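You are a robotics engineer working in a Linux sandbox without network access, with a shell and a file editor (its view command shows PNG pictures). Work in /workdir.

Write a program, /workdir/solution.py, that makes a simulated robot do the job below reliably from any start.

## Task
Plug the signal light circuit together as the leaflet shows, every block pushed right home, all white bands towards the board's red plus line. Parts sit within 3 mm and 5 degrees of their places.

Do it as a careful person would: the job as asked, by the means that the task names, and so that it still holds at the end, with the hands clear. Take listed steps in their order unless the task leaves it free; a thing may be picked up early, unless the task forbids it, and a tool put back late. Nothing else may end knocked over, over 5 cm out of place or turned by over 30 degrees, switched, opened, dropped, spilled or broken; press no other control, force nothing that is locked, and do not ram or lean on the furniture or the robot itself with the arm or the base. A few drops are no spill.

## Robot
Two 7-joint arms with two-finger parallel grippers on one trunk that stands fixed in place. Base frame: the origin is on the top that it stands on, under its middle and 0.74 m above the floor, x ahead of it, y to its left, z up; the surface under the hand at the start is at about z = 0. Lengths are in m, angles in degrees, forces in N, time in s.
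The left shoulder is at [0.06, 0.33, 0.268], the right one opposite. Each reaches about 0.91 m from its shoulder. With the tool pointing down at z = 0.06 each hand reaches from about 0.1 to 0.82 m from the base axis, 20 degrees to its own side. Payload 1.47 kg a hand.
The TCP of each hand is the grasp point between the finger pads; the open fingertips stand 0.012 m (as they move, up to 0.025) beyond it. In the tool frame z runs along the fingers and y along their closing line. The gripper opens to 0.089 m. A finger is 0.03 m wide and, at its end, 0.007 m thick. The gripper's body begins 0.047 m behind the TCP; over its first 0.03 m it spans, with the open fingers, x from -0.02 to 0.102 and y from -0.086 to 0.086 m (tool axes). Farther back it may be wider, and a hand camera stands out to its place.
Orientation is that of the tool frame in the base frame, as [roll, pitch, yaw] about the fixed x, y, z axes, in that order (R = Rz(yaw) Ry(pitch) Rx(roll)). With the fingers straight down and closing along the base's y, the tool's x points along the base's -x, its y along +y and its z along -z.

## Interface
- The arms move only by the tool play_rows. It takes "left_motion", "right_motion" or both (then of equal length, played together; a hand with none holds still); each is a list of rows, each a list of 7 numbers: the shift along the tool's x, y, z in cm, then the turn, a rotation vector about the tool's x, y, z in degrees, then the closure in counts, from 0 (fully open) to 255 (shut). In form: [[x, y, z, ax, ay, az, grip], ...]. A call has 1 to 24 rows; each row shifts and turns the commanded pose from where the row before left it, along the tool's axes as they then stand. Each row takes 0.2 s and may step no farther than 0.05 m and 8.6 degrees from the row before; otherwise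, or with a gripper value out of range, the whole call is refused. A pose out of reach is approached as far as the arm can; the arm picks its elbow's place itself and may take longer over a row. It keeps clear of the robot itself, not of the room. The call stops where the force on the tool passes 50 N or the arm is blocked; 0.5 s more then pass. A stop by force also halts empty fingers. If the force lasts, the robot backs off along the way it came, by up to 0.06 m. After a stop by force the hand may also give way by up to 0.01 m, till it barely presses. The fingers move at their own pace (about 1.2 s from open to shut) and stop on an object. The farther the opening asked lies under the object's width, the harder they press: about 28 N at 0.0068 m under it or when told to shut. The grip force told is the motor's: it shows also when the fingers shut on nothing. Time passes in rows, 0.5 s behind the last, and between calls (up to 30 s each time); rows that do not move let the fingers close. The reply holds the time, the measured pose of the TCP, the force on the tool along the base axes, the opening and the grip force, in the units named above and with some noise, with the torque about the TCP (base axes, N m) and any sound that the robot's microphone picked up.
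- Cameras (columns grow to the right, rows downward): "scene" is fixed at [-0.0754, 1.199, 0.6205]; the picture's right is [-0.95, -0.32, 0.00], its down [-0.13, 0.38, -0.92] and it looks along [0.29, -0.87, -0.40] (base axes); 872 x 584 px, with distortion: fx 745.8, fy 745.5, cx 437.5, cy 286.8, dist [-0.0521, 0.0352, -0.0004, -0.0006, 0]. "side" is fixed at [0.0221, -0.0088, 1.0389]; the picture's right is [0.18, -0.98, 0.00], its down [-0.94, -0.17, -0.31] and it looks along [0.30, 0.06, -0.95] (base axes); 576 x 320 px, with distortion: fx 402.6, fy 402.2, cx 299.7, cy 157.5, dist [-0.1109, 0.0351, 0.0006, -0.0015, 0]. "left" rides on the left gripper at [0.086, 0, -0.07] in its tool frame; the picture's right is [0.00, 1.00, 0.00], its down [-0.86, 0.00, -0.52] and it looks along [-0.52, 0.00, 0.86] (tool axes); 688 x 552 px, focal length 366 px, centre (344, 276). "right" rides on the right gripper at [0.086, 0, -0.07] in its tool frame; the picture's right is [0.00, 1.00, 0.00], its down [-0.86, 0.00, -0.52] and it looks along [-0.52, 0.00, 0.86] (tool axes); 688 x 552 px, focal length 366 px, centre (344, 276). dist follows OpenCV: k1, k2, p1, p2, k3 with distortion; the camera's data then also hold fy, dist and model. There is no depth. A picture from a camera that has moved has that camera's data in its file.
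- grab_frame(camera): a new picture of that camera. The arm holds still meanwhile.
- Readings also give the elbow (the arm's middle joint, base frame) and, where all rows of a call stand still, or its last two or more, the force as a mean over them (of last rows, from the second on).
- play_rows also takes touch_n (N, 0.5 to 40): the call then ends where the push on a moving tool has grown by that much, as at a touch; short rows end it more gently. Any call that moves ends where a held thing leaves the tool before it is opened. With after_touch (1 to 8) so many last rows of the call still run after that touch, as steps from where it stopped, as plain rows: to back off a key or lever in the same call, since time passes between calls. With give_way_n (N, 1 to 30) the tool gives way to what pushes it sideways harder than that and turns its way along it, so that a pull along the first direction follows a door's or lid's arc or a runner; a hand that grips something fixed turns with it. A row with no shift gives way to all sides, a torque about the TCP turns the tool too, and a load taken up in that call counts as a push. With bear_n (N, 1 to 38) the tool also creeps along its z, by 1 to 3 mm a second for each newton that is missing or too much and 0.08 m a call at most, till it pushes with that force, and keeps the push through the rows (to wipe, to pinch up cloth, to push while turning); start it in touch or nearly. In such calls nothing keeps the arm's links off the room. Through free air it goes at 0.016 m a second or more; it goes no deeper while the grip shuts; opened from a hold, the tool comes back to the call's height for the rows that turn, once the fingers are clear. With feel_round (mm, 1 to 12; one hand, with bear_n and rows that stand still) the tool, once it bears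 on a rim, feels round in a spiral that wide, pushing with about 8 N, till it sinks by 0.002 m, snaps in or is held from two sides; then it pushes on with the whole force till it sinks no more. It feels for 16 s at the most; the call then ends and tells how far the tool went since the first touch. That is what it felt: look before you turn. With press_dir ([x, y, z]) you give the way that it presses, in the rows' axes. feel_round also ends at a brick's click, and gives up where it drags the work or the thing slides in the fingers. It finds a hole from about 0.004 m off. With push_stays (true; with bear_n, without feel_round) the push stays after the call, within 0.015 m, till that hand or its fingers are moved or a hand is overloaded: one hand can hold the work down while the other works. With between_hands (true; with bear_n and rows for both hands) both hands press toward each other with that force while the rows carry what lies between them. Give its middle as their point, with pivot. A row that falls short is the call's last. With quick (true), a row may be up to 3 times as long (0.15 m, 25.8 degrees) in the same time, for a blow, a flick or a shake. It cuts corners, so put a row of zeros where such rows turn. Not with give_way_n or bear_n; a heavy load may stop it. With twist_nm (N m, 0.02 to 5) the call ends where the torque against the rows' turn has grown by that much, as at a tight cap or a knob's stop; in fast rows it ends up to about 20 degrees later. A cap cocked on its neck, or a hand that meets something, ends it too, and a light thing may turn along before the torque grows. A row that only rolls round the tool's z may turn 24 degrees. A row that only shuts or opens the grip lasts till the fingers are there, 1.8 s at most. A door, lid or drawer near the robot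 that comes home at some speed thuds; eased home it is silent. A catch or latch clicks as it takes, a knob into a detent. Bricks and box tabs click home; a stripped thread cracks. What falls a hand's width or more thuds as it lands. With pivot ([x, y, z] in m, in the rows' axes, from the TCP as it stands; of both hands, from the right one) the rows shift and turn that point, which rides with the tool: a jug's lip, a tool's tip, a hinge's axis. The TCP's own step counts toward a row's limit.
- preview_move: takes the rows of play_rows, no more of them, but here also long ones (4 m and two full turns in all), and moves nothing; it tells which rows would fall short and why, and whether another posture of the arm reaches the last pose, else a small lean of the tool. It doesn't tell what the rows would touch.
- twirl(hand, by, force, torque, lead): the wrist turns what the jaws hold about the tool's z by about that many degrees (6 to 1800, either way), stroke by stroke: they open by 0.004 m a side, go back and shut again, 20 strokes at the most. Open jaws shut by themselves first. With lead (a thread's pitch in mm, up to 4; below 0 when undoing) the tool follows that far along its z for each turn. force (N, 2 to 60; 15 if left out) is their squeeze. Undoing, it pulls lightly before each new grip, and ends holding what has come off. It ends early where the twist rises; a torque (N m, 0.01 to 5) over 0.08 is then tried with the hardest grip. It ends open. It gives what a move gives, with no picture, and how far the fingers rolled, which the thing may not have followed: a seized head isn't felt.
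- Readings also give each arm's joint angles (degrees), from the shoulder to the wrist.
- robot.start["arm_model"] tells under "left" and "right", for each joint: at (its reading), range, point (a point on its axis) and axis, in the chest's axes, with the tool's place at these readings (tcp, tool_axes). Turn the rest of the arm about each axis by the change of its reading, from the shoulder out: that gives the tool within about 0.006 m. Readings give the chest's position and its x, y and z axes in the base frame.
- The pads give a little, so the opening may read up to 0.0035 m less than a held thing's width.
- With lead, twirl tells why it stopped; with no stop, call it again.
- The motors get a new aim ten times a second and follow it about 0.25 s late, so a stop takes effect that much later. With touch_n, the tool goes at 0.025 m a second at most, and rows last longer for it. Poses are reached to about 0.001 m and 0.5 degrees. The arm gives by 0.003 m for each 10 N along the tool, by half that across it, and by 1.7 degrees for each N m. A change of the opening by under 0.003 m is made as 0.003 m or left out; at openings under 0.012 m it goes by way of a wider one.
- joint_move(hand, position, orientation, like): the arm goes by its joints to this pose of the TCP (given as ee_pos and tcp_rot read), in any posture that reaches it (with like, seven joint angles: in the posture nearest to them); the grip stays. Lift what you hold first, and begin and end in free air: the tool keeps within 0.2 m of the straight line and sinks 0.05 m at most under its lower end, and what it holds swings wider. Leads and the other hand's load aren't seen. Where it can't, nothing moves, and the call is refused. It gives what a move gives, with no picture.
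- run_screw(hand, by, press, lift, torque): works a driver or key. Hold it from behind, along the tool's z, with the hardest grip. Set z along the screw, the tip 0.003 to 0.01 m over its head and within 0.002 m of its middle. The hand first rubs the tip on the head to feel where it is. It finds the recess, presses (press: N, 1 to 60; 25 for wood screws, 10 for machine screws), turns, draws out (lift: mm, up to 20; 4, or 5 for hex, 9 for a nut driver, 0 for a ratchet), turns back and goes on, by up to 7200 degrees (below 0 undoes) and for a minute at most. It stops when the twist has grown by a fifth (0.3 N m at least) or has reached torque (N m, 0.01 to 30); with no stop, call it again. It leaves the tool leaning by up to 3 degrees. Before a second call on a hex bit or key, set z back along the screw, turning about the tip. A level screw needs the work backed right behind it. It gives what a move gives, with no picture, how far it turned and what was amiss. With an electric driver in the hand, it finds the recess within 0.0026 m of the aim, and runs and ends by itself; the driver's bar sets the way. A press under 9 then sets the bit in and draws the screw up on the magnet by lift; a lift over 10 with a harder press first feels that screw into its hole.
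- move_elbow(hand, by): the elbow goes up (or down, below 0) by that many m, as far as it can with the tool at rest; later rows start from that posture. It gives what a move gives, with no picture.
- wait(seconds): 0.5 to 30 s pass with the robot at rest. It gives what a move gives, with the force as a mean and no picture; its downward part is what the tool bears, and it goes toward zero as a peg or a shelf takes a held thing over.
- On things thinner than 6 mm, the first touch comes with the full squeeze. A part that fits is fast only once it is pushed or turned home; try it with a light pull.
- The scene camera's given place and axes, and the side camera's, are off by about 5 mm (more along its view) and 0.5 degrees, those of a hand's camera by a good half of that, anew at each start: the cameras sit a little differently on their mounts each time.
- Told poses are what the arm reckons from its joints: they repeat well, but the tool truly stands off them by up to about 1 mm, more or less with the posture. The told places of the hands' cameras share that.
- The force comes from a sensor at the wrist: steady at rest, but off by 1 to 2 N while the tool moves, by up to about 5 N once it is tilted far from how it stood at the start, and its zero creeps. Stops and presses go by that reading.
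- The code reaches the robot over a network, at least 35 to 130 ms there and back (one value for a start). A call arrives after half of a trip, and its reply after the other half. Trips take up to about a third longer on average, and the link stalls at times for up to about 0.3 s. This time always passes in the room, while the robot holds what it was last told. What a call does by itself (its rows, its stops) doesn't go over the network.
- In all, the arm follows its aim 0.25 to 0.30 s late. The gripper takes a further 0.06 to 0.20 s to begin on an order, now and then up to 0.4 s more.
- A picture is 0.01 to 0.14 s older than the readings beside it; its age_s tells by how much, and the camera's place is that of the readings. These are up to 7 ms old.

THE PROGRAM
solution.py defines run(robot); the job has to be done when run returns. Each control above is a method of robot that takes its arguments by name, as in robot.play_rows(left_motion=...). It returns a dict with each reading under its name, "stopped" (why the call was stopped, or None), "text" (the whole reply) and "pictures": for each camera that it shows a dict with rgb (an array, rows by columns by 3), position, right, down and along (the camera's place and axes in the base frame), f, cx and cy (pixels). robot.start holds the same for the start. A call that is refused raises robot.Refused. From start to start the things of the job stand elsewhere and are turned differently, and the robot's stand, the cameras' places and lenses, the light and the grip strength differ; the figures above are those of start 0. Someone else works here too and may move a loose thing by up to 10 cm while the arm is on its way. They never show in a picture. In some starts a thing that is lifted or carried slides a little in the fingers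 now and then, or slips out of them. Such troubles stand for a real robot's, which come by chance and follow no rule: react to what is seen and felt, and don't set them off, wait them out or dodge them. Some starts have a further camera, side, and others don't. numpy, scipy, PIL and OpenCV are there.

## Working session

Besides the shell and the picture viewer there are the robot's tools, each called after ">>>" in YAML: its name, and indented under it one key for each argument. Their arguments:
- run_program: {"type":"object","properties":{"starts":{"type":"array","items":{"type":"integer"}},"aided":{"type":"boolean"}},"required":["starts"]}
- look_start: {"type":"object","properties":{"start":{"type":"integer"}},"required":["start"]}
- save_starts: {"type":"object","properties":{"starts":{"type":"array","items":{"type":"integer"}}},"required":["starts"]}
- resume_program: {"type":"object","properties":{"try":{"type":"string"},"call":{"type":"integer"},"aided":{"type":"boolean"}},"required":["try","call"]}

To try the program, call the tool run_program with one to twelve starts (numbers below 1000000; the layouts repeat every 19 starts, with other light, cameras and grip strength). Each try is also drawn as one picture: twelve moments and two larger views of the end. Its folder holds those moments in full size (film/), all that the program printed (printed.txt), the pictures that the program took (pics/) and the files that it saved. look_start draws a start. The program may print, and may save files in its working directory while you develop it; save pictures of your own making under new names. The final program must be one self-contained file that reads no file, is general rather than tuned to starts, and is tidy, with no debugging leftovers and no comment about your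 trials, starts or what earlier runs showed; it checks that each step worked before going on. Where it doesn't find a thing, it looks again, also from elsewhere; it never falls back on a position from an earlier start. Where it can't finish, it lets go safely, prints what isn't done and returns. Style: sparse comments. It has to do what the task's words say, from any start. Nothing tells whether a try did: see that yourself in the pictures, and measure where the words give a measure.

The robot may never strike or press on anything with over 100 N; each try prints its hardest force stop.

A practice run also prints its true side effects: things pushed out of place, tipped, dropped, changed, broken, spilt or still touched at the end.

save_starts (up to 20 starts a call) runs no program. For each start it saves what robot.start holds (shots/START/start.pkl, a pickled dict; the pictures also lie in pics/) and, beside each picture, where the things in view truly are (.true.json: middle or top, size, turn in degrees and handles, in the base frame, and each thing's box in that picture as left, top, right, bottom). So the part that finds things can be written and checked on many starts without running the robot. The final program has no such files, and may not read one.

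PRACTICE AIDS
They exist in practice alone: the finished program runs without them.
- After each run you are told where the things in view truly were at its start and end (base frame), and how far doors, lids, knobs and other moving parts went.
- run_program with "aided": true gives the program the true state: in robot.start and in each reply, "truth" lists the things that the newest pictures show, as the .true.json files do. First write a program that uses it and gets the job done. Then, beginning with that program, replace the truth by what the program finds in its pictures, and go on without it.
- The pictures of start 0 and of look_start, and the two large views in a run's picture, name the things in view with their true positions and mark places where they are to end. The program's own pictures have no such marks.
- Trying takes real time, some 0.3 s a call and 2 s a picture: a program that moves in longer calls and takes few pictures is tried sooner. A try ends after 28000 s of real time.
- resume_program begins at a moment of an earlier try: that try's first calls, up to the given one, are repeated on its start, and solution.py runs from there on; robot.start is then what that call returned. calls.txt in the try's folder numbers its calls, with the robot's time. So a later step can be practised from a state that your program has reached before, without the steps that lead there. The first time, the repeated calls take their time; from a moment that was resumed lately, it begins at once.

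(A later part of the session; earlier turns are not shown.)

View /tmp/m.png

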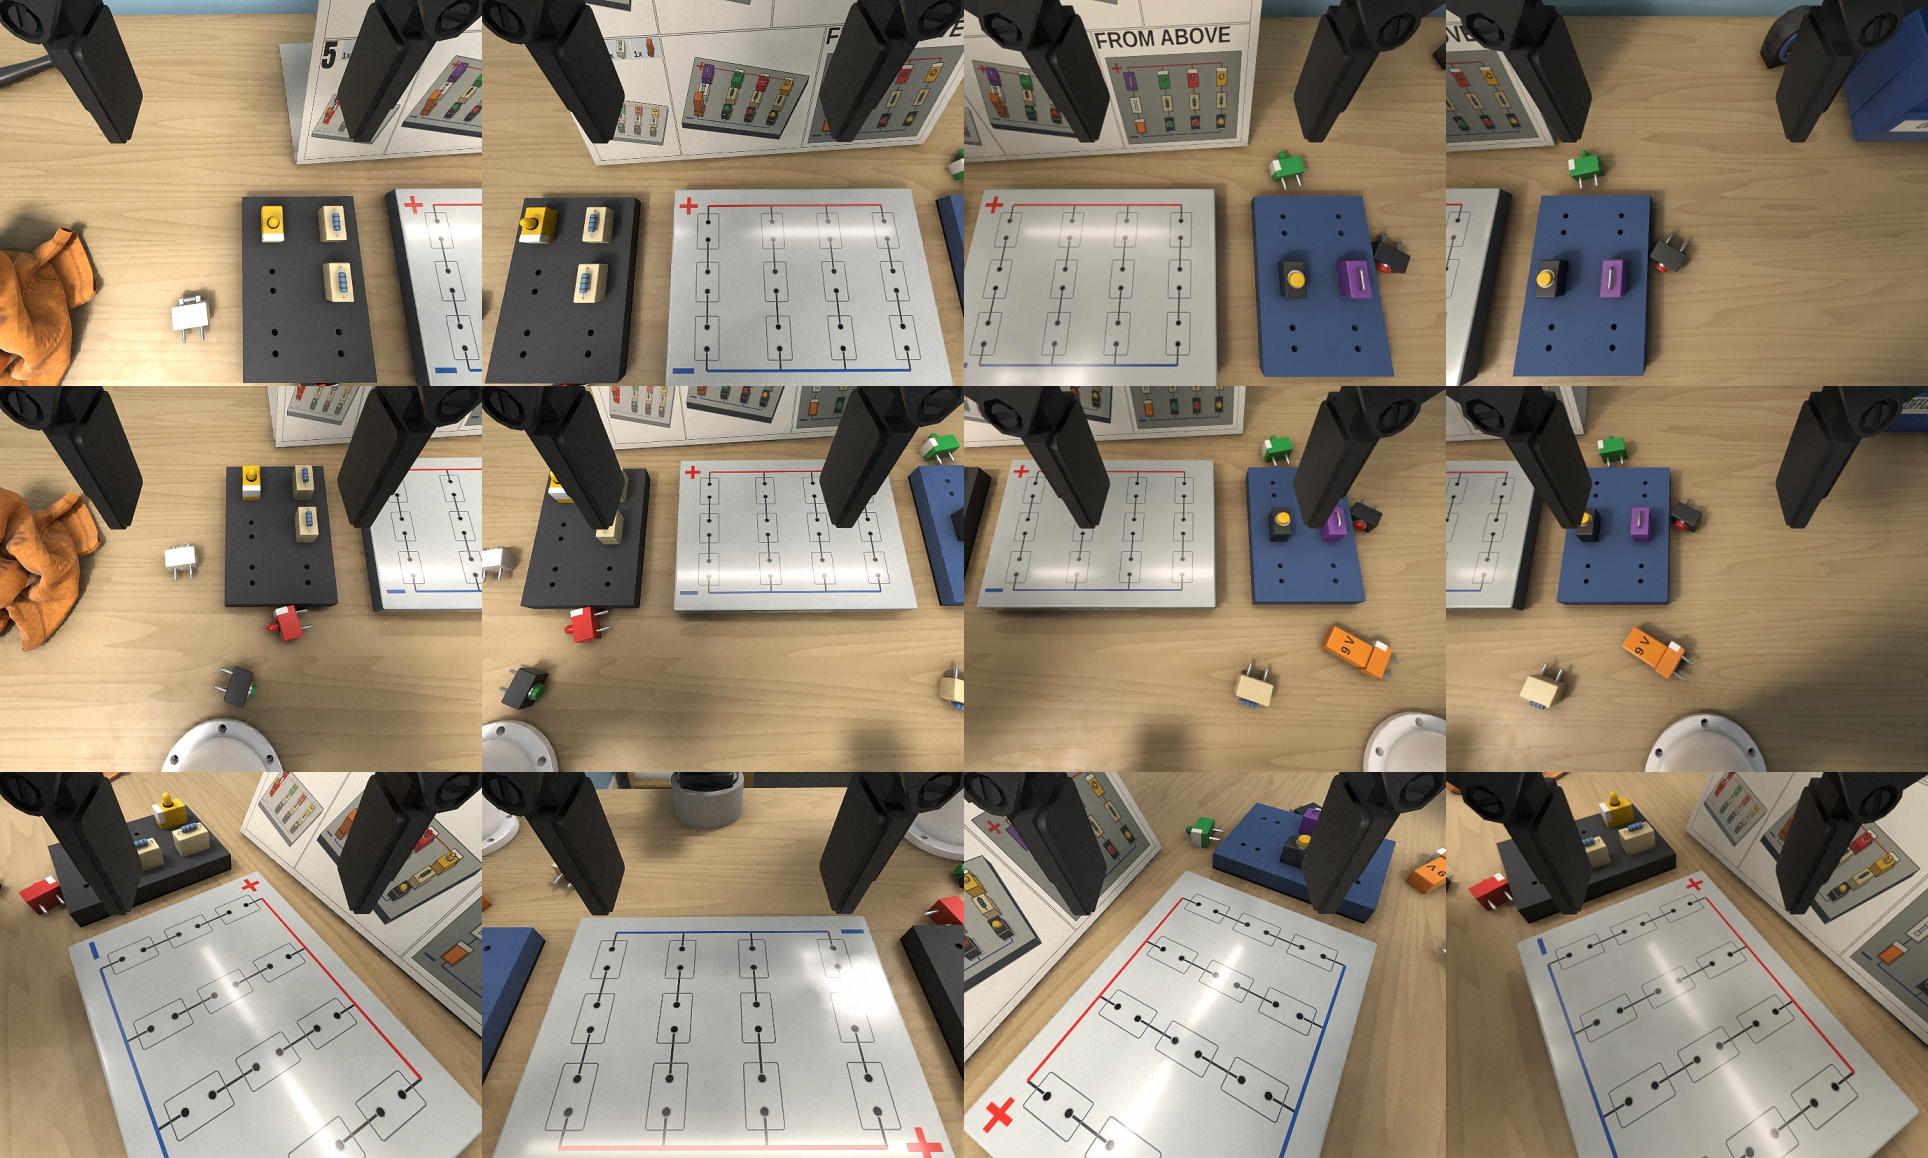

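>>> run_program:
  starts: [0,1,2,3,5,6,7,8,9,10,11,12]
  aided: true

```text
start 0: the program ran to its end; ended at 52 s after 34 calls; force stops 0; side effects: none; picture: runs/008_start0/film.png
truly, at the start (base frame, m): plug-in board middle [0.365, 0.12, 0.014], turned -94.0 degrees; battery block middle [0.261, -0.17, 0.047], turned -89.0 degrees; fuse block middle [0.335, 0.397, 0.029], turned -90.0 degrees; link block middle [0.358, -0.22, 0.011], turned 110.0 degrees; green button block middle [0.277, 0.397, 0.029], turned -90.0 degrees; resistor block middle [0.393, 0.333, 0.029], turned -90.0 degrees; green light block middle [0.376, -0.104, 0.033], turned -89.0 degrees; red button block middle [0.45, -0.186, 0.011], turned -55.0 degrees; resistor block middle [0.23, -0.041, 0.011], turned -129.0 degrees; red light block middle [0.212, 0.338, 0.011], turned -117.0 degrees; yellow button block middle [0.318, -0.105, 0.029], turned -89.0 degrees; resistor block middle [0.335, 0.333, 0.029], turned -90.0 degrees; yellow light block middle [0.483, 0.402, 0.011], turned -27.0 degrees; black block rack middle [0.335, 0.365, 0.011], turned -90.0 degrees; signal circuit leaflet middle [0.598, 0.066, 0.133], turned -92.0 degrees; blue block rack middle [0.318, -0.137, 0.011], turned -89.0 degrees
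truly, at the end (base frame, m): plug-in board middle [0.365, 0.12, 0.014], turned -94.0 degrees; battery block middle [0.261, -0.17, 0.047], turned -89.0 degrees; fuse block middle [0.335, 0.397, 0.029], turned -90.0 degrees; link block middle [0.358, -0.22, 0.011], turned 110.0 degrees; green button block middle [0.277, 0.397, 0.029], turned -90.0 degrees; resistor block middle [0.393, 0.333, 0.029], turned -90.0 degrees; green light block middle [0.376, -0.104, 0.033], turned -89.0 degrees; red button block middle [0.45, -0.186, 0.011], turned -55.0 degrees; resistor block middle [0.23, -0.041, 0.011], turned -129.0 degrees; red light block middle [0.212, 0.338, 0.011], turned -117.0 degrees; yellow button block middle [0.318, -0.105, 0.029], turned -89.0 degrees; resistor block middle [0.335, 0.333, 0.029], turned -90.0 degrees; yellow light block middle [0.483, 0.402, 0.011], turned -27.0 degrees; signal circuit leaflet middle [0.598, 0.066, 0.133], turned -92.0 degrees; black block rack middle [0.335, 0.365, 0.011], turned -90.0 degrees; blue block rack middle [0.318, -0.137, 0.011], turned -89.0 degrees

start 1: the program ran to its end; ended at 50 s after 33 calls; force stops 0; side effects: none; picture: runs/008_start1/film.png
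truly, at the start (base frame, m): plug-in board middle [0.245, -0.006, 0.014], turned 9.0 degrees; battery block middle [0.162, -0.252, 0.01], turned -76.0 degrees; fuse block middle [0.22, 0.374, 0.011], turned 179.0 degrees; link block middle [0.305, -0.251, 0.029], turned -82.0 degrees; green button block middle [0.172, 0.252, 0.011], turned 60.0 degrees; resistor block middle [0.343, 0.233, 0.029], turned -90.0 degrees; green light block middle [0.354, -0.18, 0.033], turned -82.0 degrees; red button block middle [0.363, -0.243, 0.029], turned -82.0 degrees; resistor block middle [0.15, -0.186, 0.011], turned -125.0 degrees; red light block middle [0.174, 0.165, 0.011], turned -116.0 degrees; yellow button block middle [0.297, -0.188, 0.029], turned -82.0 degrees; resistor block middle [0.285, 0.233, 0.029], turned -90.0 degrees; yellow light block middle [0.425, 0.272, 0.011], turned 144.0 degrees; signal circuit leaflet middle [0.542, 0.118, 0.133], turned -92.0 degrees; black block rack middle [0.285, 0.265, 0.011], turned -90.0 degrees; blue block rack middle [0.301, -0.22, 0.011], turned -82.0 degrees
truly, at the end (base frame, m): plug-in board middle [0.245, -0.006, 0.014], turned 9.0 degrees; battery block middle [0.162, -0.252, 0.01], turned -76.0 degrees; fuse block middle [0.22, 0.374, 0.011], turned 179.0 degrees; link block middle [0.305, -0.251, 0.029], turned -82.0 degrees; green button block middle [0.172, 0.252, 0.011], turned 60.0 degrees; resistor block middle [0.343, 0.233, 0.029], turned -90.0 degrees; green light block middle [0.354, -0.18, 0.033], turned -82.0 degrees; red button block middle [0.363, -0.243, 0.029], turned -82.0 degrees; resistor block middle [0.15, -0.186, 0.011], turned -125.0 degrees; red light block middle [0.174, 0.165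, 0.011], turned -116.0 degrees; yellow button block middle [0.297, -0.188, 0.029], turned -82.0 degrees; resistor block middle [0.285, 0.233, 0.029], turned -90.0 degrees; yellow light block middle [0.425, 0.272, 0.011], turned 144.0 degrees; blue block rack middle [0.301, -0.22, 0.011], turned -82.0 degrees; black block rack middle [0.285, 0.265, 0.011], turned -90.0 degrees; signal circuit leaflet middle [0.542, 0.118, 0.133], turned -92.0 degrees

start 2: the program ran to its end; ended at 46 s after 35 calls; force stops 0; side effects: none; picture: runs/008_start2/film.png
truly, at the start (base frame, m): plug-in board middle [0.299, 0.006, 0.014], turned 89.0 degrees; battery block middle [0.227, -0.257, 0.047], turned -90.0 degrees; fuse block middle [0.275, 0.349, 0.011], turned 12.0 degrees; link block middle [0.285, -0.257, 0.029], turned -90.0 degrees; green button block middle [0.227, 0.297, 0.029], turned -90.0 degrees; resistor block middle [0.343, 0.233, 0.029], turned -90.0 degrees; green light block middle [0.343, -0.193, 0.033], turned -90.0 degrees; red button block middle [0.343, -0.257, 0.029], turned -90.0 degrees; resistor block middle [0.153, -0.137, 0.011], turned 116.0 degrees; red light block middle [0.227, 0.233, 0.033], turned 90.0 degrees; yellow button block middle [0.285, -0.193, 0.029], turned -90.0 degrees; resistor block middle [0.285, 0.233, 0.029], turned -90.0 degrees; yellow light block middle [0.404, 0.306, 0.011], turned 36.0 degrees; signal circuit leaflet middle [0.547, -0.039, 0.133], turned -86.0 degrees; black block rack middle [0.285, 0.265, 0.011], turned -90.0 degrees; blue block rack middle [0.285, -0.225, 0.011], turned -90.0 degrees
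truly, at the end (base frame, m): plug-in board middle [0.299, 0.006, 0.014], turned 89.0 degrees; battery block middle [0.227, -0.257, 0.047], turned -90.0 degrees; fuse block middle [0.275, 0.349, 0.011], turned 12.0 degrees; link block middle [0.285, -0.257, 0.029], turned -90.0 degrees; green button block middle [0.227, 0.297, 0.029], turned -90.0 degrees; resistor block middle [0.343, 0.233, 0.029], turned -90.0 degrees; green light block middle [0.343, -0.193, 0.033], turned -90.0 degrees; red button block middle [0.343, -0.257, 0.029], turned -90.0 degrees; resistor block middle [0.153, -0.137, 0.011], turned 116.0 degrees; red light block middle [0.227, 0.233, 0.033], turned 90.0 degrees; yellow button block middle [0.285, -0.193, 0.029], turned -90.0 degrees; resistor block middle [0.285, 0.233, 0.029], turned -90.0 degrees; yellow light block middle [0.404, 0.306, 0.011], turned 36.0 degrees; signal circuit leaflet middle [0.547, -0.039, 0.133], turned -86.0 degrees; blue block rack middle [0.285, -0.225, 0.011], turned -90.0 degrees; black block rack middle [0.285, 0.265, 0.011], turned -90.0 degrees

start 3: the program ran to its end; ended at 48 s after 33 calls; force stops 0; side effects: none; picture: runs/008_start3/film.png
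truly, at the start (base frame, m): plug-in board middle [0.335, -0.03, 0.014], turned -90.0 degrees; battery block middle [0.228, -0.282, 0.01], turned 94.0 degrees; fuse block middle [0.351, 0.248, 0.029], turned -95.0 degrees; link block middle [0.34, -0.293, 0.029], turned -89.0 degrees; green button block middle [0.165, 0.267, 0.011], turned 39.0 degrees; resistor block middle [0.404, 0.179, 0.029], turned -95.0 degrees; green light block middle [0.396, -0.228, 0.033], turned -89.0 degrees; red button block middle [0.398, -0.292, 0.029], turned -89.0 degrees; resistor block middle [0.147, -0.221, 0.011], turned 94.0 degrees; red light block middle [0.22, 0.171, 0.011], turned 105.0 degrees; yellow button block middle [0.338, -0.229, 0.029], turned -89.0 degrees; resistor block middle [0.346, 0.184, 0.029], turned -95.0 degrees; yellow light block middle [0.409, 0.243, 0.033], turned 85.0 degrees; blue block rack middle [0.339, -0.261, 0.011], turned -89.0 degrees; signal circuit leaflet middle [0.598, -0.046, 0.133], turned -90.0 degrees; black block rack middle [0.349, 0.216, 0.011], turned -95.0 degrees
truly, at the end (base frame, m): plug-in board middle [0.335, -0.03, 0.014], turned -90.0 degrees; battery block middle [0.228, -0.282, 0.01], turned 94.0 degrees; fuse block middle [0.351, 0.248, 0.029], turned -95.0 degrees; link block middle [0.34, -0.293, 0.029], turned -89.0 degrees; green button block middle [0.165, 0.267, 0.011], turned 39.0 degrees; resistor block middle [0.404, 0.179, 0.029], turned -95.0 degrees; green light block middle [0.396, -0.228, 0.033], turned -89.0 degrees; red button block middle [0.398, -0.292, 0.029], turned -89.0 degrees; resistor block middle [0.147, -0.221, 0.011], turned 94.0 degrees; red light block middle [0.22, 0.171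, 0.011], turned 105.0 degrees; yellow button block middle [0.338, -0.229, 0.029], turned -89.0 degrees; resistor block middle [0.346, 0.184, 0.029], turned -95.0 degrees; yellow light block middle [0.409, 0.243, 0.033], turned 85.0 degrees; signal circuit leaflet middle [0.598, -0.046, 0.133], turned -90.0 degrees; blue block rack middle [0.339, -0.261, 0.011], turned -89.0 degrees; black block rack middle [0.349, 0.216, 0.011], turned -95.0 degrees

start 5: the program ran to its end; ended at 47 s after 34 calls; force stops 0; side effects: none; picture: runs/008_start5/film.png
truly, at the start (base frame, m): plug-in board middle [0.325, 0.123, 0.014], turned -4.0 degrees; battery block middle [0.227, -0.234, 0.01], turned 93.0 degrees; fuse block middle [0.335, 0.347, 0.029], turned -90.0 degrees; link block middle [0.376, -0.266, 0.011], turned -159.0 degrees; green button block middle [0.277, 0.347, 0.029], turned -90.0 degrees; resistor block middle [0.393, 0.283, 0.029], turned -90.0 degrees; green light block middle [0.449, -0.188, 0.011], turned -141.0 degrees; red button block middle [0.393, -0.207, 0.029], turned -90.0 degrees; resistor block middle [0.212, -0.137, 0.011], turned -81.0 degrees; red light block middle [0.196, 0.289, 0.011], turned -101.0 degrees; yellow button block middle [0.335, -0.143, 0.029], turned -90.0 degrees; resistor block middle [0.335, 0.283, 0.029], turned -90.0 degrees; yellow light block middle [0.393, 0.347, 0.033], turned 90.0 degrees; blue block rack middle [0.335, -0.175, 0.011], turned -90.0 degrees; black block rack middle [0.335, 0.315, 0.011], turned -90.0 degrees; signal circuit leaflet middle [0.609, 0.027, 0.133], turned -92.0 degrees
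truly, at the end (base frame, m): plug-in board middle [0.325, 0.123, 0.014], turned -4.0 degrees; battery block middle [0.227, -0.234, 0.01], turned 93.0 degrees; fuse block middle [0.335, 0.347, 0.029], turned -90.0 degrees; link block middle [0.376, -0.266, 0.011], turned -159.0 degrees; green button block middle [0.277, 0.347, 0.029], turned -90.0 degrees; resistor block middle [0.393, 0.283, 0.029], turned -90.0 degrees; green light block middle [0.449, -0.188, 0.011], turned -141.0 degrees; red button block middle [0.393, -0.207, 0.029], turned -90.0 degrees; resistor block middle [0.212, -0.137, 0.011], turned -81.0 degrees; red light block middle [0.196, 0.289, 0.011], turned -101.0 degrees; yellow button block middle [0.335, -0.143, 0.029], turned -90.0 degrees; resistor block middle [0.335, 0.283, 0.029], turned -90.0 degrees; yellow light block middle [0.393, 0.347, 0.033], turned 90.0 degrees; black block rack middle [0.335, 0.315, 0.011], turned -90.0 degrees; signal circuit leaflet middle [0.609, 0.027, 0.133], turned -92.0 degrees; blue block rack middle [0.335, -0.175, 0.011], turned -90.0 degrees

start 6: the program ran to its end; ended at 50 s after 33 calls; force stops 0; side effects: none; picture: runs/008_start6/film.png
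truly, at the start (base frame, m): plug-in board middle [0.335, -0.08, 0.014], turned -90.0 degrees; battery block middle [0.19, -0.323, 0.01], turned -112.0 degrees; fuse block middle [0.335, 0.197, 0.029], turned -90.0 degrees; link block middle [0.316, -0.395, 0.029], turned -86.0 degrees; green button block middle [0.277, 0.197, 0.029], turned -90.0 degrees; resistor block middle [0.393, 0.133, 0.029], turned -90.0 degrees; green light block middle [0.393, -0.293, 0.033], turned -90.0 degrees; red button block middle [0.451, -0.352, 0.011], turned 73.0 degrees; resistor block middle [0.277, -0.293, 0.029], turned -90.0 degrees; red light block middle [0.216, 0.166, 0.011], turned 31.0 degrees; yellow button block middle [0.335, -0.293, 0.029], turned -90.0 degrees; resistor block middle [0.335, 0.133, 0.029], turned -90.0 degrees; yellow light block middle [0.393, 0.197, 0.033], turned 90.0 degrees; signal circuit leaflet middle [0.599, -0.048, 0.133], turned -87.0 degrees; blue block rack middle [0.335, -0.325, 0.011], turned -90.0 degrees; black block rack middle [0.335, 0.165, 0.011], turned -90.0 degrees
truly, at the end (base frame, m): plug-in board middle [0.335, -0.08, 0.014], turned -90.0 degrees; battery block middle [0.19, -0.323, 0.01], turned -112.0 degrees; fuse block middle [0.335, 0.197, 0.029], turned -90.0 degrees; link block middle [0.316, -0.395, 0.029], turned -86.0 degrees; green button block middle [0.277, 0.197, 0.029], turned -90.0 degrees; resistor block middle [0.393, 0.133, 0.029], turned -90.0 degrees; green light block middle [0.393, -0.293, 0.033], turned -90.0 degrees; red button block middle [0.451, -0.352, 0.011], turned 73.0 degrees; resistor block middle [0.277, -0.293, 0.029], turned -90.0 degrees; red light block middle [0.216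, 0.166, 0.011], turned 31.0 degrees; yellow button block middle [0.335, -0.293, 0.029], turned -90.0 degrees; resistor block middle [0.335, 0.133, 0.029], turned -90.0 degrees; yellow light block middle [0.393, 0.197, 0.033], turned 90.0 degrees; signal circuit leaflet middle [0.599, -0.048, 0.133], turned -87.0 degrees; blue block rack middle [0.335, -0.325, 0.011], turned -90.0 degrees; orange t-shirt middle [0.289, 0.497, 0.031], its own corners (two of the hem, then the upper outer ends) [[0.321, 0.508, 0.009], [0.295, 0.515, 0.001], [0.231, 0.583, 0.001], [0.316, 0.397, 0.002]], the middle of its top edge [0.245, 0.48, 0.002], 21% lying open

start 7: the program ran to its end; ended at 48 s after 34 calls; force stops 0; side effects: none; picture: runs/008_start7/film.png
truly, at the start (base frame, m): plug-in board middle [0.285, -0.03, 0.014], turned -90.0 degrees; battery block middle [0.227, -0.307, 0.047], turned -90.0 degrees; fuse block middle [0.257, 0.281, 0.029], turned -90.0 degrees; link block middle [0.285, -0.307, 0.029], turned -90.0 degrees; green button block middle [0.227, 0.247, 0.029], turned -90.0 degrees; resistor block middle [0.343, 0.183, 0.029], turned -90.0 degrees; green light block middle [0.343, -0.243, 0.033], turned -90.0 degrees; red button block middle [0.343, -0.307, 0.029], turned -90.0 degrees; resistor block middle [0.17, -0.323, 0.011], turned 92.0 degrees; red light block middle [0.16, 0.143, 0.011], turned 30.0 degrees; yellow button block middle [0.285, -0.243, 0.029], turned -90.0 degrees; resistor block middle [0.285, 0.183, 0.029], turned -90.0 degrees; yellow light block middle [0.343, 0.247, 0.033], turned 90.0 degrees; black block rack middle [0.285, 0.215, 0.011], turned -90.0 degrees; blue block rack middle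 [0.285, -0.275, 0.011], turned -90.0 degrees; signal circuit leaflet middle [0.543, -0.076, 0.133], turned -96.0 degrees
truly, at the end (base frame, m): plug-in board middle [0.285, -0.03, 0.014], turned -90.0 degrees; battery block middle [0.227, -0.307, 0.047], turned -90.0 degrees; fuse block middle [0.257, 0.281, 0.029], turned -90.0 degrees; link block middle [0.285, -0.307, 0.029], turned -90.0 degrees; green button block middle [0.227, 0.247, 0.029], turned -90.0 degrees; resistor block middle [0.343, 0.183, 0.029], turned -90.0 degrees; green light block middle [0.343, -0.243, 0.033], turned -90.0 degrees; red button block middle [0.343, -0.307, 0.029], turned -90.0 degrees; resistor block middle [0.17, -0.323, 0.011], turned 92.0 degrees; red light block middle [0.16, 0.143, 0.011], turned 30.0 degrees; yellow button block middle [0.285, -0.243, 0.029], turned -90.0 degrees; resistor block middle [0.285, 0.183, 0.029], turned -90.0 degrees; yellow light block middle [0.343, 0.247, 0.033], turned 90.0 degrees; signal circuit leaflet middle [0.543, -0.076, 0.133], turned -96.0 degrees; blue block rack middle [0.285, -0.275, 0.011], turned -90.0 degrees; black block rack middle [0.285, 0.215, 0.011], turned -90.0 degrees

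start 8: the program ran to its end; ended at 45 s after 33 calls; force stops 0; side effects: none; picture: runs/008_start8/film.png
truly, at the start (base frame, m): plug-in board middle [0.247, 0.001, 0.014], turned 15.0 degrees; battery block middle [0.185, -0.348, 0.01], turned 133.0 degrees; fuse block middle [0.285, 0.252, 0.029], turned -92.0 degrees; link block middle [0.285, -0.307, 0.029], turned -90.0 degrees; green button block middle [0.227, 0.254, 0.029], turned -92.0 degrees; resistor block middle [0.341, 0.186, 0.029], turned -92.0 degrees; green light block middle [0.395, -0.242, 0.011], turned 86.0 degrees; red button block middle [0.343, -0.307, 0.029], turned -90.0 degrees; resistor block middle [0.163, -0.237, 0.011], turned 88.0 degrees; red light block middle [0.142, 0.192, 0.011], turned -159.0 degrees; yellow button block middle [0.315, -0.187, 0.011], turned 99.0 degrees; resistor block middle [0.283, 0.188, 0.029], turned -92.0 degrees; yellow light block middle [0.343, 0.25, 0.033], turned 88.0 degrees; signal circuit leaflet middle [0.547, -0.029, 0.133], turned -85.0 degrees; black block rack middle [0.284, 0.22, 0.011], turned -92.0 degrees; blue block rack middle [0.285, -0.275, 0.011], turned -90.0 degrees
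truly, at the end (base frame, m): plug-in board middle [0.247, 0.001, 0.014], turned 15.0 degrees; battery block middle [0.185, -0.348, 0.01], turned 133.0 degrees; fuse block middle [0.285, 0.252, 0.029], turned -92.0 degrees; link block middle [0.285, -0.307, 0.029], turned -90.0 degrees; green button block middle [0.227, 0.254, 0.029], turned -92.0 degrees; resistor block middle [0.341, 0.186, 0.029], turned -92.0 degrees; green light block middle [0.395, -0.242, 0.011], turned 86.0 degrees; red button block middle [0.343, -0.307, 0.029], turned -90.0 degrees; resistor block middle [0.163, -0.237, 0.011], turned 88.0 degrees; red light block middle [0.142, 0.192, 0.011], turned -159.0 degrees; yellow button block middle [0.315, -0.187, 0.011], turned 99.0 degrees; resistor block middle [0.283, 0.188, 0.029], turned -92.0 degrees; yellow light block middle [0.343, 0.25, 0.033], turned 88.0 degrees; black block rack middle [0.284, 0.22, 0.011], turned -92.0 degrees; signal circuit leaflet middle [0.547, -0.029, 0.133], turned -85.0 degrees; blue block rack middle [0.285, -0.275, 0.011], turned -90.0 degrees

start 9: the program ran to its end; ended at 53 s after 34 calls; force stops 0; side effects: none; picture: runs/008_start9/film.png
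truly, at the start (base frame, m): plug-in board middle [0.335, 0.07, 0.014], turned -90.0 degrees; battery block middle [0.257, -0.207, 0.047], turned -90.0 degrees; fuse block middle [0.335, 0.347, 0.029], turned -90.0 degrees; link block middle [0.386, -0.276, 0.011], turned 122.0 degrees; green button block middle [0.277, 0.347, 0.029], turned -90.0 degrees; resistor block middle [0.393, 0.283, 0.029], turned -90.0 degrees; green light block middle [0.425, -0.103, 0.011], turned 177.0 degrees; red button block middle [0.442, -0.209, 0.011], turned -173.0 degrees; resistor block middle [0.257, -0.143, 0.029], turned -90.0 degrees; red light block middle [0.221, 0.299, 0.011], turned 94.0 degrees; yellow button block middle [0.358, -0.089, 0.011], turned -11.0 degrees; resistor block middle [0.335, 0.283, 0.029], turned -90.0 degrees; yellow light block middle [0.343, 0.42, 0.011], turned -28.0 degrees; black block rack middle [0.335, 0.315, 0.011], turned -90.0 degrees; signal circuit leaflet middle [0.588, 0.175, 0.133], turned -85.0 degrees; blue block rack middle [0.315, -0.175, 0.011], turned -90.0 degrees
truly, at the end (base frame, m): plug-in board middle [0.335, 0.07, 0.014], turned -90.0 degrees; battery block middle [0.257, -0.207, 0.047], turned -90.0 degrees; fuse block middle [0.335, 0.347, 0.029], turned -90.0 degrees; link block middle [0.386, -0.276, 0.011], turned 122.0 degrees; green button block middle [0.277, 0.347, 0.029], turned -90.0 degrees; resistor block middle [0.393, 0.283, 0.029], turned -90.0 degrees; green light block middle [0.425, -0.103, 0.011], turned 177.0 degrees; red button block middle [0.442, -0.209, 0.011], turned -173.0 degrees; resistor block middle [0.257, -0.143, 0.029], turned -90.0 degrees; red light block middle [0.221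, 0.299, 0.011], turned 94.0 degrees; yellow button block middle [0.358, -0.089, 0.011], turned -11.0 degrees; resistor block middle [0.335, 0.283, 0.029], turned -90.0 degrees; yellow light block middle [0.343, 0.42, 0.011], turned -28.0 degrees; blue block rack middle [0.315, -0.175, 0.011], turned -90.0 degrees; signal circuit leaflet middle [0.588, 0.175, 0.133], turned -85.0 degrees; black block rack middle [0.335, 0.315, 0.011], turned -90.0 degrees

start 10: the program ran to its end; ended at 50 s after 34 calls; force stops 0; side effects: none; picture: runs/008_start10/film.png
truly, at the start (base frame, m): plug-in board middle [0.335, 0.07, 0.014], turned -90.0 degrees; battery block middle [0.219, -0.186, 0.01], turned 89.0 degrees; fuse block middle [0.335, 0.347, 0.029], turned -90.0 degrees; link block middle [0.344, -0.205, 0.029], turned -92.0 degrees; green button block middle [0.277, 0.347, 0.029], turned -90.0 degrees; resistor block middle [0.393, 0.283, 0.029], turned -90.0 degrees; green light block middle [0.404, -0.142, 0.033], turned -92.0 degrees; red button block middle [0.402, -0.206, 0.029], turned -92.0 degrees; resistor block middle [0.158, -0.103, 0.011], turned -37.0 degrees; red light block middle [0.277, 0.283, 0.033], turned 90.0 degrees; yellow button block middle [0.346, -0.141, 0.029], turned -92.0 degrees; resistor block middle [0.335, 0.283, 0.029], turned -90.0 degrees; yellow light block middle [0.481, 0.341, 0.011], turned -170.0 degrees; blue block rack middle [0.345, -0.173, 0.011], turned -92.0 degrees; black block rack middle [0.335, 0.315, 0.011], turned -90.0 degrees; signal circuit leaflet middle [0.611, 0.081, 0.133], turned -91.0 degrees
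truly, at the end (base frame, m): plug-in board middle [0.335, 0.07, 0.014], turned -90.0 degrees; battery block middle [0.219, -0.186, 0.01], turned 89.0 degrees; fuse block middle [0.335, 0.347, 0.029], turned -90.0 degrees; link block middle [0.344, -0.205, 0.029], turned -92.0 degrees; green button block middle [0.277, 0.347, 0.029], turned -90.0 degrees; resistor block middle [0.393, 0.283, 0.029], turned -90.0 degrees; green light block middle [0.404, -0.142, 0.033], turned -92.0 degrees; red button block middle [0.402, -0.206, 0.029], turned -92.0 degrees; resistor block middle [0.158, -0.103, 0.011], turned -37.0 degrees; red light block middle [0.277, 0.283, 0.033], turned 90.0 degrees; yellow button block middle [0.346, -0.141, 0.029], turned -92.0 degrees; resistor block middle [0.335, 0.283, 0.029], turned -90.0 degrees; yellow light block middle [0.481, 0.341, 0.011], turned -170.0 degrees; blue block rack middle [0.345, -0.173, 0.011], turned -92.0 degrees; signal circuit leaflet middle [0.611, 0.081, 0.133], turned -91.0 degrees; black block rack middle [0.335, 0.315, 0.011], turned -90.0 degrees

start 11: the program ran to its end; ended at 49 s after 34 calls; force stops 0; side effects: none; picture: runs/008_start11/film.png
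truly, at the start (base frame, m): plug-in board middle [0.335, 0.07, 0.014], turned -90.0 degrees; battery block middle [0.184, -0.246, 0.01], turned -25.0 degrees; fuse block middle [0.335, 0.347, 0.029], turned -90.0 degrees; link block middle [0.344, -0.219, 0.029], turned -86.0 degrees; green button block middle [0.277, 0.347, 0.029], turned -90.0 degrees; resistor block middle [0.449, 0.294, 0.011], turned -71.0 degrees; green light block middle [0.397, -0.15, 0.033], turned -86.0 degrees; red button block middle [0.401, -0.214, 0.029], turned -86.0 degrees; resistor block middle [0.209, -0.173, 0.011], turned -56.0 degrees; red light block middle [0.277, 0.283, 0.033], turned 90.0 degrees; yellow button block middle [0.339, -0.155, 0.029], turned -86.0 degrees; resistor block middle [0.335, 0.283, 0.029], turned -90.0 degrees; yellow light block middle [0.411, 0.438, 0.011], turned 142.0 degrees; black block rack middle [0.335, 0.315, 0.011], turned -90.0 degrees; blue block rack middle [0.341, -0.187, 0.011], turned -86.0 degrees; signal circuit leaflet middle [0.58, 0.03, 0.133], turned -85.0 degrees
truly, at the end (base frame, m): plug-in board middle [0.335, 0.07, 0.014], turned -90.0 degrees; battery block middle [0.184, -0.246, 0.01], turned -25.0 degrees; fuse block middle [0.335, 0.347, 0.029], turned -90.0 degrees; link block middle [0.344, -0.219, 0.029], turned -86.0 degrees; green button block middle [0.277, 0.347, 0.029], turned -90.0 degrees; resistor block middle [0.449, 0.294, 0.011], turned -71.0 degrees; green light block middle [0.397, -0.15, 0.033], turned -86.0 degrees; red button block middle [0.401, -0.214, 0.029], turned -86.0 degrees; resistor block middle [0.209, -0.173, 0.011], turned -56.0 degrees; red light block middle [0.277, 0.283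, 0.033], turned 90.0 degrees; yellow button block middle [0.339, -0.155, 0.029], turned -86.0 degrees; resistor block middle [0.335, 0.283, 0.029], turned -90.0 degrees; yellow light block middle [0.411, 0.438, 0.011], turned 142.0 degrees; signal circuit leaflet middle [0.58, 0.03, 0.133], turned -85.0 degrees; blue block rack middle [0.341, -0.187, 0.011], turned -86.0 degrees; black block rack middle [0.335, 0.315, 0.011], turned -90.0 degrees

start 12: the program ran to its end; ended at 52 s after 34 calls; force stops 0; side effects: none; picture: runs/008_start12/film.png
truly, at the start (base frame, m): plug-in board middle [0.335, 0.07, 0.014], turned -90.0 degrees; battery block middle [0.217, -0.24, 0.01], turned 84.0 degrees; fuse block middle [0.335, 0.347, 0.029], turned -90.0 degrees; link block middle [0.346, -0.217, 0.029], turned -87.0 degrees; green button block middle [0.277, 0.347, 0.029], turned -90.0 degrees; resistor block middle [0.393, 0.283, 0.029], turned -90.0 degrees; green light block middle [0.395, -0.093, 0.011], turned 107.0 degrees; red button block middle [0.404, -0.214, 0.029], turned -87.0 degrees; resistor block middle [0.228, -0.143, 0.011], turned 113.0 degrees; red light block middle [0.235, 0.237, 0.011], turned 93.0 degrees; yellow button block middle [0.343, -0.153, 0.029], turned -87.0 degrees; resistor block middle [0.335, 0.283, 0.029], turned -90.0 degrees; yellow light block middle [0.393, 0.347, 0.033], turned 90.0 degrees; signal circuit leaflet middle [0.592, 0.002, 0.133], turned -89.0 degrees; black block rack middle [0.335, 0.315, 0.011], turned -90.0 degrees; blue block rack middle [0.344, -0.185, 0.011], turned -87.0 degrees
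truly, at the end (base frame, m): plug-in board middle [0.335, 0.07, 0.014], turned -90.0 degrees; battery block middle [0.217, -0.24, 0.01], turned 84.0 degrees; fuse block middle [0.335, 0.347, 0.029], turned -90.0 degrees; link block middle [0.346, -0.217, 0.029], turned -87.0 degrees; green button block middle [0.277, 0.347, 0.029], turned -90.0 degrees; resistor block middle [0.393, 0.283, 0.029], turned -90.0 degrees; green light block middle [0.395, -0.093, 0.011], turned 107.0 degrees; red button block middle [0.404, -0.214, 0.029], turned -87.0 degrees; resistor block middle [0.228, -0.143, 0.011], turned 113.0 degrees; red light block middle [0.235, 0.237, 0.011], turned 93.0 degrees; yellow button block middle [0.343, -0.153, 0.029], turned -87.0 degrees; resistor block middle [0.335, 0.283, 0.029], turned -90.0 degrees; yellow light block middle [0.393, 0.347, 0.033], turned 90.0 degrees; signal circuit leaflet middle [0.592, 0.002, 0.133], turned -89.0 degrees; blue block rack middle [0.344, -0.185, 0.011], turned -87.0 degrees; black block rack middle [0.335, 0.315, 0.011], turned -90.0 degrees
```

>>> run_program:
  starts: [13,14,15,16,17]
  aided: true

```text
start 13: the program ran to its end; ended at 44 s after 33 calls; force stops 0; side effects: none; picture: runs/009_start13/film.png
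truly, at the start (base frame, m): plug-in board middle [0.335, 0.02, 0.014], turned -90.0 degrees; battery block middle [0.214, -0.333, 0.01], turned -46.0 degrees; fuse block middle [0.335, 0.297, 0.029], turned -90.0 degrees; link block middle [0.339, -0.248, 0.029], turned -93.0 degrees; green button block middle [0.277, 0.297, 0.029], turned -90.0 degrees; resistor block middle [0.393, 0.233, 0.029], turned -90.0 degrees; green light block middle [0.4, -0.187, 0.033], turned -93.0 degrees; red button block middle [0.396, -0.251, 0.029], turned -93.0 degrees; resistor block middle [0.166, -0.149, 0.011], turned -136.0 degrees; red light block middle [0.199, 0.23, 0.011], turned 81.0 degrees; yellow button block middle [0.342, -0.184, 0.029], turned -93.0 degrees; resistor block middle [0.335, 0.233, 0.029], turned -90.0 degrees; yellow light block middle [0.393, 0.297, 0.033], turned 90.0 degrees; signal circuit leaflet middle [0.608, 0.138, 0.133], turned -92.0 degrees; blue block rack middle [0.34, -0.216, 0.011], turned -93.0 degrees; black block rack middle [0.335, 0.265, 0.011], turned -90.0 degrees
truly, at the end (base frame, m): plug-in board middle [0.335, 0.02, 0.014], turned -90.0 degrees; battery block middle [0.214, -0.333, 0.01], turned -46.0 degrees; fuse block middle [0.335, 0.297, 0.029], turned -90.0 degrees; link block middle [0.339, -0.248, 0.029], turned -93.0 degrees; green button block middle [0.277, 0.297, 0.029], turned -90.0 degrees; resistor block middle [0.393, 0.233, 0.029], turned -90.0 degrees; green light block middle [0.4, -0.187, 0.033], turned -93.0 degrees; red button block middle [0.396, -0.251, 0.029], turned -93.0 degrees; resistor block middle [0.166, -0.149, 0.011], turned -136.0 degrees; red light block middle [0.199, 0.23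, 0.011], turned 81.0 degrees; yellow button block middle [0.342, -0.184, 0.029], turned -93.0 degrees; resistor block middle [0.335, 0.233, 0.029], turned -90.0 degrees; yellow light block middle [0.393, 0.297, 0.033], turned 90.0 degrees; blue block rack middle [0.34, -0.216, 0.011], turned -93.0 degrees; signal circuit leaflet middle [0.608, 0.138, 0.133], turned -92.0 degrees; black block rack middle [0.335, 0.265, 0.011], turned -90.0 degrees

start 14: the program ran to its end; ended at 51 s after 35 calls; force stops 0; side effects: none; picture: runs/009_start14/film.png
truly, at the start (base frame, m): plug-in board middle [0.299, 0.067, 0.014], turned -42.0 degrees; battery block middle [0.215, -0.237, 0.01], turned -94.0 degrees; fuse block middle [0.335, 0.347, 0.029], turned -90.0 degrees; link block middle [0.335, -0.207, 0.029], turned -90.0 degrees; green button block middle [0.277, 0.347, 0.029], turned -90.0 degrees; resistor block middle [0.393, 0.283, 0.029], turned -90.0 degrees; green light block middle [0.393, -0.143, 0.033], turned -90.0 degrees; red button block middle [0.401, -0.295, 0.011], turned -78.0 degrees; resistor block middle [0.277, -0.143, 0.029], turned -90.0 degrees; red light block middle [0.184, 0.277, 0.011], turned 140.0 degrees; yellow button block middle [0.335, -0.143, 0.029], turned -90.0 degrees; resistor block middle [0.335, 0.283, 0.029], turned -90.0 degrees; yellow light block middle [0.386, 0.444, 0.011], turned -28.0 degrees; black block rack middle [0.335, 0.315, 0.011], turned -90.0 degrees; signal circuit leaflet middle [0.608, -0.004, 0.133], turned -89.0 degrees; blue block rack middle [0.335, -0.175, 0.011], turned -90.0 degrees
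truly, at the end (base frame, m): plug-in board middle [0.299, 0.067, 0.014], turned -42.0 degrees; battery block middle [0.215, -0.237, 0.01], turned -94.0 degrees; fuse block middle [0.335, 0.347, 0.029], turned -90.0 degrees; link block middle [0.335, -0.207, 0.029], turned -90.0 degrees; green button block middle [0.277, 0.347, 0.029], turned -90.0 degrees; resistor block middle [0.393, 0.283, 0.029], turned -90.0 degrees; green light block middle [0.393, -0.143, 0.033], turned -90.0 degrees; red button block middle [0.401, -0.295, 0.011], turned -78.0 degrees; resistor block middle [0.277, -0.143, 0.029], turned -90.0 degrees; red light block middle [0.184, 0.277, 0.011], turned 140.0 degrees; yellow button block middle [0.335, -0.143, 0.029], turned -90.0 degrees; resistor block middle [0.335, 0.283, 0.029], turned -90.0 degrees; yellow light block middle [0.386, 0.444, 0.011], turned -28.0 degrees; blue block rack middle [0.335, -0.175, 0.011], turned -90.0 degrees; black block rack middle [0.335, 0.315, 0.011], turned -90.0 degrees; signal circuit leaflet middle [0.608, -0.004, 0.133], turned -89.0 degrees

start 15: the program ran to its end; ended at 48 s after 34 calls; force stops 0; side effects: none; picture: runs/009_start15/film.png
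truly, at the start (base frame, m): plug-in board middle [0.304, 0.076, 0.014], turned -14.0 degrees; battery block middle [0.265, -0.19, 0.047], turned -93.0 degrees; fuse block middle [0.335, 0.347, 0.029], turned -90.0 degrees; link block middle [0.323, -0.193, 0.029], turned -93.0 degrees; green button block middle [0.277, 0.347, 0.029], turned -90.0 degrees; resistor block middle [0.393, 0.283, 0.029], turned -90.0 degrees; green light block middle [0.44, -0.098, 0.011], turned -82.0 degrees; red button block middle [0.381, -0.196, 0.029], turned -93.0 degrees; resistor block middle [0.269, -0.126, 0.029], turned -93.0 degrees; red light block middle [0.191, 0.284, 0.011], turned 151.0 degrees; yellow button block middle [0.327, -0.129, 0.029], turned -93.0 degrees; resistor block middle [0.335, 0.283, 0.029], turned -90.0 degrees; yellow light block middle [0.393, 0.347, 0.033], turned 90.0 degrees; black block rack middle [0.335, 0.315, 0.011], turned -90.0 degrees; signal circuit leaflet middle [0.583, 0.009, 0.133], turned -93.0 degrees; blue block rack middle [0.325, -0.161, 0.011], turned -93.0 degrees
truly, at the end (base frame, m): plug-in board middle [0.304, 0.076, 0.014], turned -14.0 degrees; battery block middle [0.265, -0.19, 0.047], turned -93.0 degrees; fuse block middle [0.335, 0.347, 0.029], turned -90.0 degrees; link block middle [0.323, -0.193, 0.029], turned -93.0 degrees; green button block middle [0.277, 0.347, 0.029], turned -90.0 degrees; resistor block middle [0.393, 0.283, 0.029], turned -90.0 degrees; green light block middle [0.44, -0.098, 0.011], turned -82.0 degrees; red button block middle [0.381, -0.196, 0.029], turned -93.0 degrees; resistor block middle [0.269, -0.126, 0.029], turned -93.0 degrees; red light block middle [0.191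, 0.284, 0.011], turned 151.0 degrees; yellow button block middle [0.327, -0.129, 0.029], turned -93.0 degrees; resistor block middle [0.335, 0.283, 0.029], turned -90.0 degrees; yellow light block middle [0.393, 0.347, 0.033], turned 90.0 degrees; blue block rack middle [0.325, -0.161, 0.011], turned -93.0 degrees; signal circuit leaflet middle [0.583, 0.009, 0.133], turned -93.0 degrees; black block rack middle [0.335, 0.315, 0.011], turned -90.0 degrees

start 16: the program ran to its end; ended at 45 s after 33 calls; force stops 0; side effects: none; picture: runs/009_start16/film.png
truly, at the start (base frame, m): plug-in board middle [0.329, 0.0, 0.014], turned 179.0 degrees; battery block middle [0.183, -0.265, 0.01], turned -120.0 degrees; fuse block middle [0.335, 0.284, 0.029], turned -88.0 degrees; link block middle [0.335, -0.257, 0.029], turned -90.0 degrees; green button block middle [0.277, 0.282, 0.029], turned -88.0 degrees; resistor block middle [0.395, 0.222, 0.029], turned -88.0 degrees; green light block middle [0.393, -0.193, 0.033], turned -90.0 degrees; red button block middle [0.393, -0.257, 0.029], turned -90.0 degrees; resistor block middle [0.153, -0.174, 0.011], turned -166.0 degrees; red light block middle [0.185, 0.206, 0.011], turned -78.0 degrees; yellow button block middle [0.335, -0.193, 0.029], turned -90.0 degrees; resistor block middle [0.337, 0.22, 0.029], turned -88.0 degrees; yellow light block middle [0.393, 0.286, 0.033], turned 92.0 degrees; blue block rack middle [0.335, -0.225, 0.011], turned -90.0 degrees; black block rack middle [0.336, 0.252, 0.011], turned -88.0 degrees; signal circuit leaflet middle [0.6, 0.05, 0.133], turned -91.0 degrees
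truly, at the end (base frame, m): plug-in board middle [0.329, 0.0, 0.014], turned 179.0 degrees; battery block middle [0.183, -0.265, 0.01], turned -120.0 degrees; fuse block middle [0.335, 0.284, 0.029], turned -88.0 degrees; link block middle [0.335, -0.257, 0.029], turned -90.0 degrees; green button block middle [0.277, 0.282, 0.029], turned -88.0 degrees; resistor block middle [0.395, 0.222, 0.029], turned -88.0 degrees; green light block middle [0.393, -0.193, 0.033], turned -90.0 degrees; red button block middle [0.393, -0.257, 0.029], turned -90.0 degrees; resistor block middle [0.153, -0.174, 0.011], turned -166.0 degrees; red light block middle [0.185, 0.206, 0.011], turned -78.0 degrees; yellow button block middle [0.335, -0.193, 0.029], turned -90.0 degrees; resistor block middle [0.337, 0.22, 0.029], turned -88.0 degrees; yellow light block middle [0.393, 0.286, 0.033], turned 92.0 degrees; blue block rack middle [0.335, -0.225, 0.011], turned -90.0 degrees; signal circuit leaflet middle [0.6, 0.05, 0.133], turned -91.0 degrees; black block rack middle [0.336, 0.252, 0.011], turned -88.0 degrees

start 17: the program ran to its end; ended at 47 s after 34 calls; force stops 0; side effects: none; picture: runs/009_start17/film.png
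truly, at the start (base frame, m): plug-in board middle [0.335, 0.07, 0.014], turned -90.0 degrees; battery block middle [0.157, -0.181, 0.01], turned 61.0 degrees; fuse block middle [0.31, 0.417, 0.011], turned -151.0 degrees; link block middle [0.295, -0.275, 0.011], turned -34.0 degrees; green button block middle [0.277, 0.347, 0.029], turned -90.0 degrees; resistor block middle [0.393, 0.283, 0.029], turned -90.0 degrees; green light block middle [0.406, -0.129, 0.033], turned -87.0 degrees; red button block middle [0.409, -0.193, 0.029], turned -87.0 degrees; resistor block middle [0.216, -0.105, 0.011], turned -53.0 degrees; red light block middle [0.2, 0.294, 0.011], turned 4.0 degrees; yellow button block middle [0.348, -0.132, 0.029], turned -87.0 degrees; resistor block middle [0.335, 0.283, 0.029], turned -90.0 degrees; yellow light block middle [0.46, 0.338, 0.011], turned -114.0 degrees; blue block rack middle [0.349, -0.164, 0.011], turned -87.0 degrees; black block rack middle [0.335, 0.315, 0.011], turned -90.0 degrees; signal circuit leaflet middle [0.582, 0.026, 0.133], turned -94.0 degrees
truly, at the end (base frame, m): plug-in board middle [0.335, 0.07, 0.014], turned -90.0 degrees; battery block middle [0.157, -0.181, 0.01], turned 61.0 degrees; fuse block middle [0.31, 0.417, 0.011], turned -151.0 degrees; link block middle [0.295, -0.275, 0.011], turned -34.0 degrees; green button block middle [0.277, 0.347, 0.029], turned -90.0 degrees; resistor block middle [0.393, 0.283, 0.029], turned -90.0 degrees; green light block middle [0.406, -0.129, 0.033], turned -87.0 degrees; red button block middle [0.409, -0.193, 0.029], turned -87.0 degrees; resistor block middle [0.216, -0.105, 0.011], turned -53.0 degrees; red light block middle [0.2, 0.294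, 0.011], turned 4.0 degrees; yellow button block middle [0.348, -0.132, 0.029], turned -87.0 degrees; resistor block middle [0.335, 0.283, 0.029], turned -90.0 degrees; yellow light block middle [0.46, 0.338, 0.011], turned -114.0 degrees; signal circuit leaflet middle [0.582, 0.026, 0.133], turned -94.0 degrees; blue block rack middle [0.349, -0.164, 0.011], turned -87.0 degrees; black block rack middle [0.335, 0.315, 0.011], turned -90.0 degrees
```

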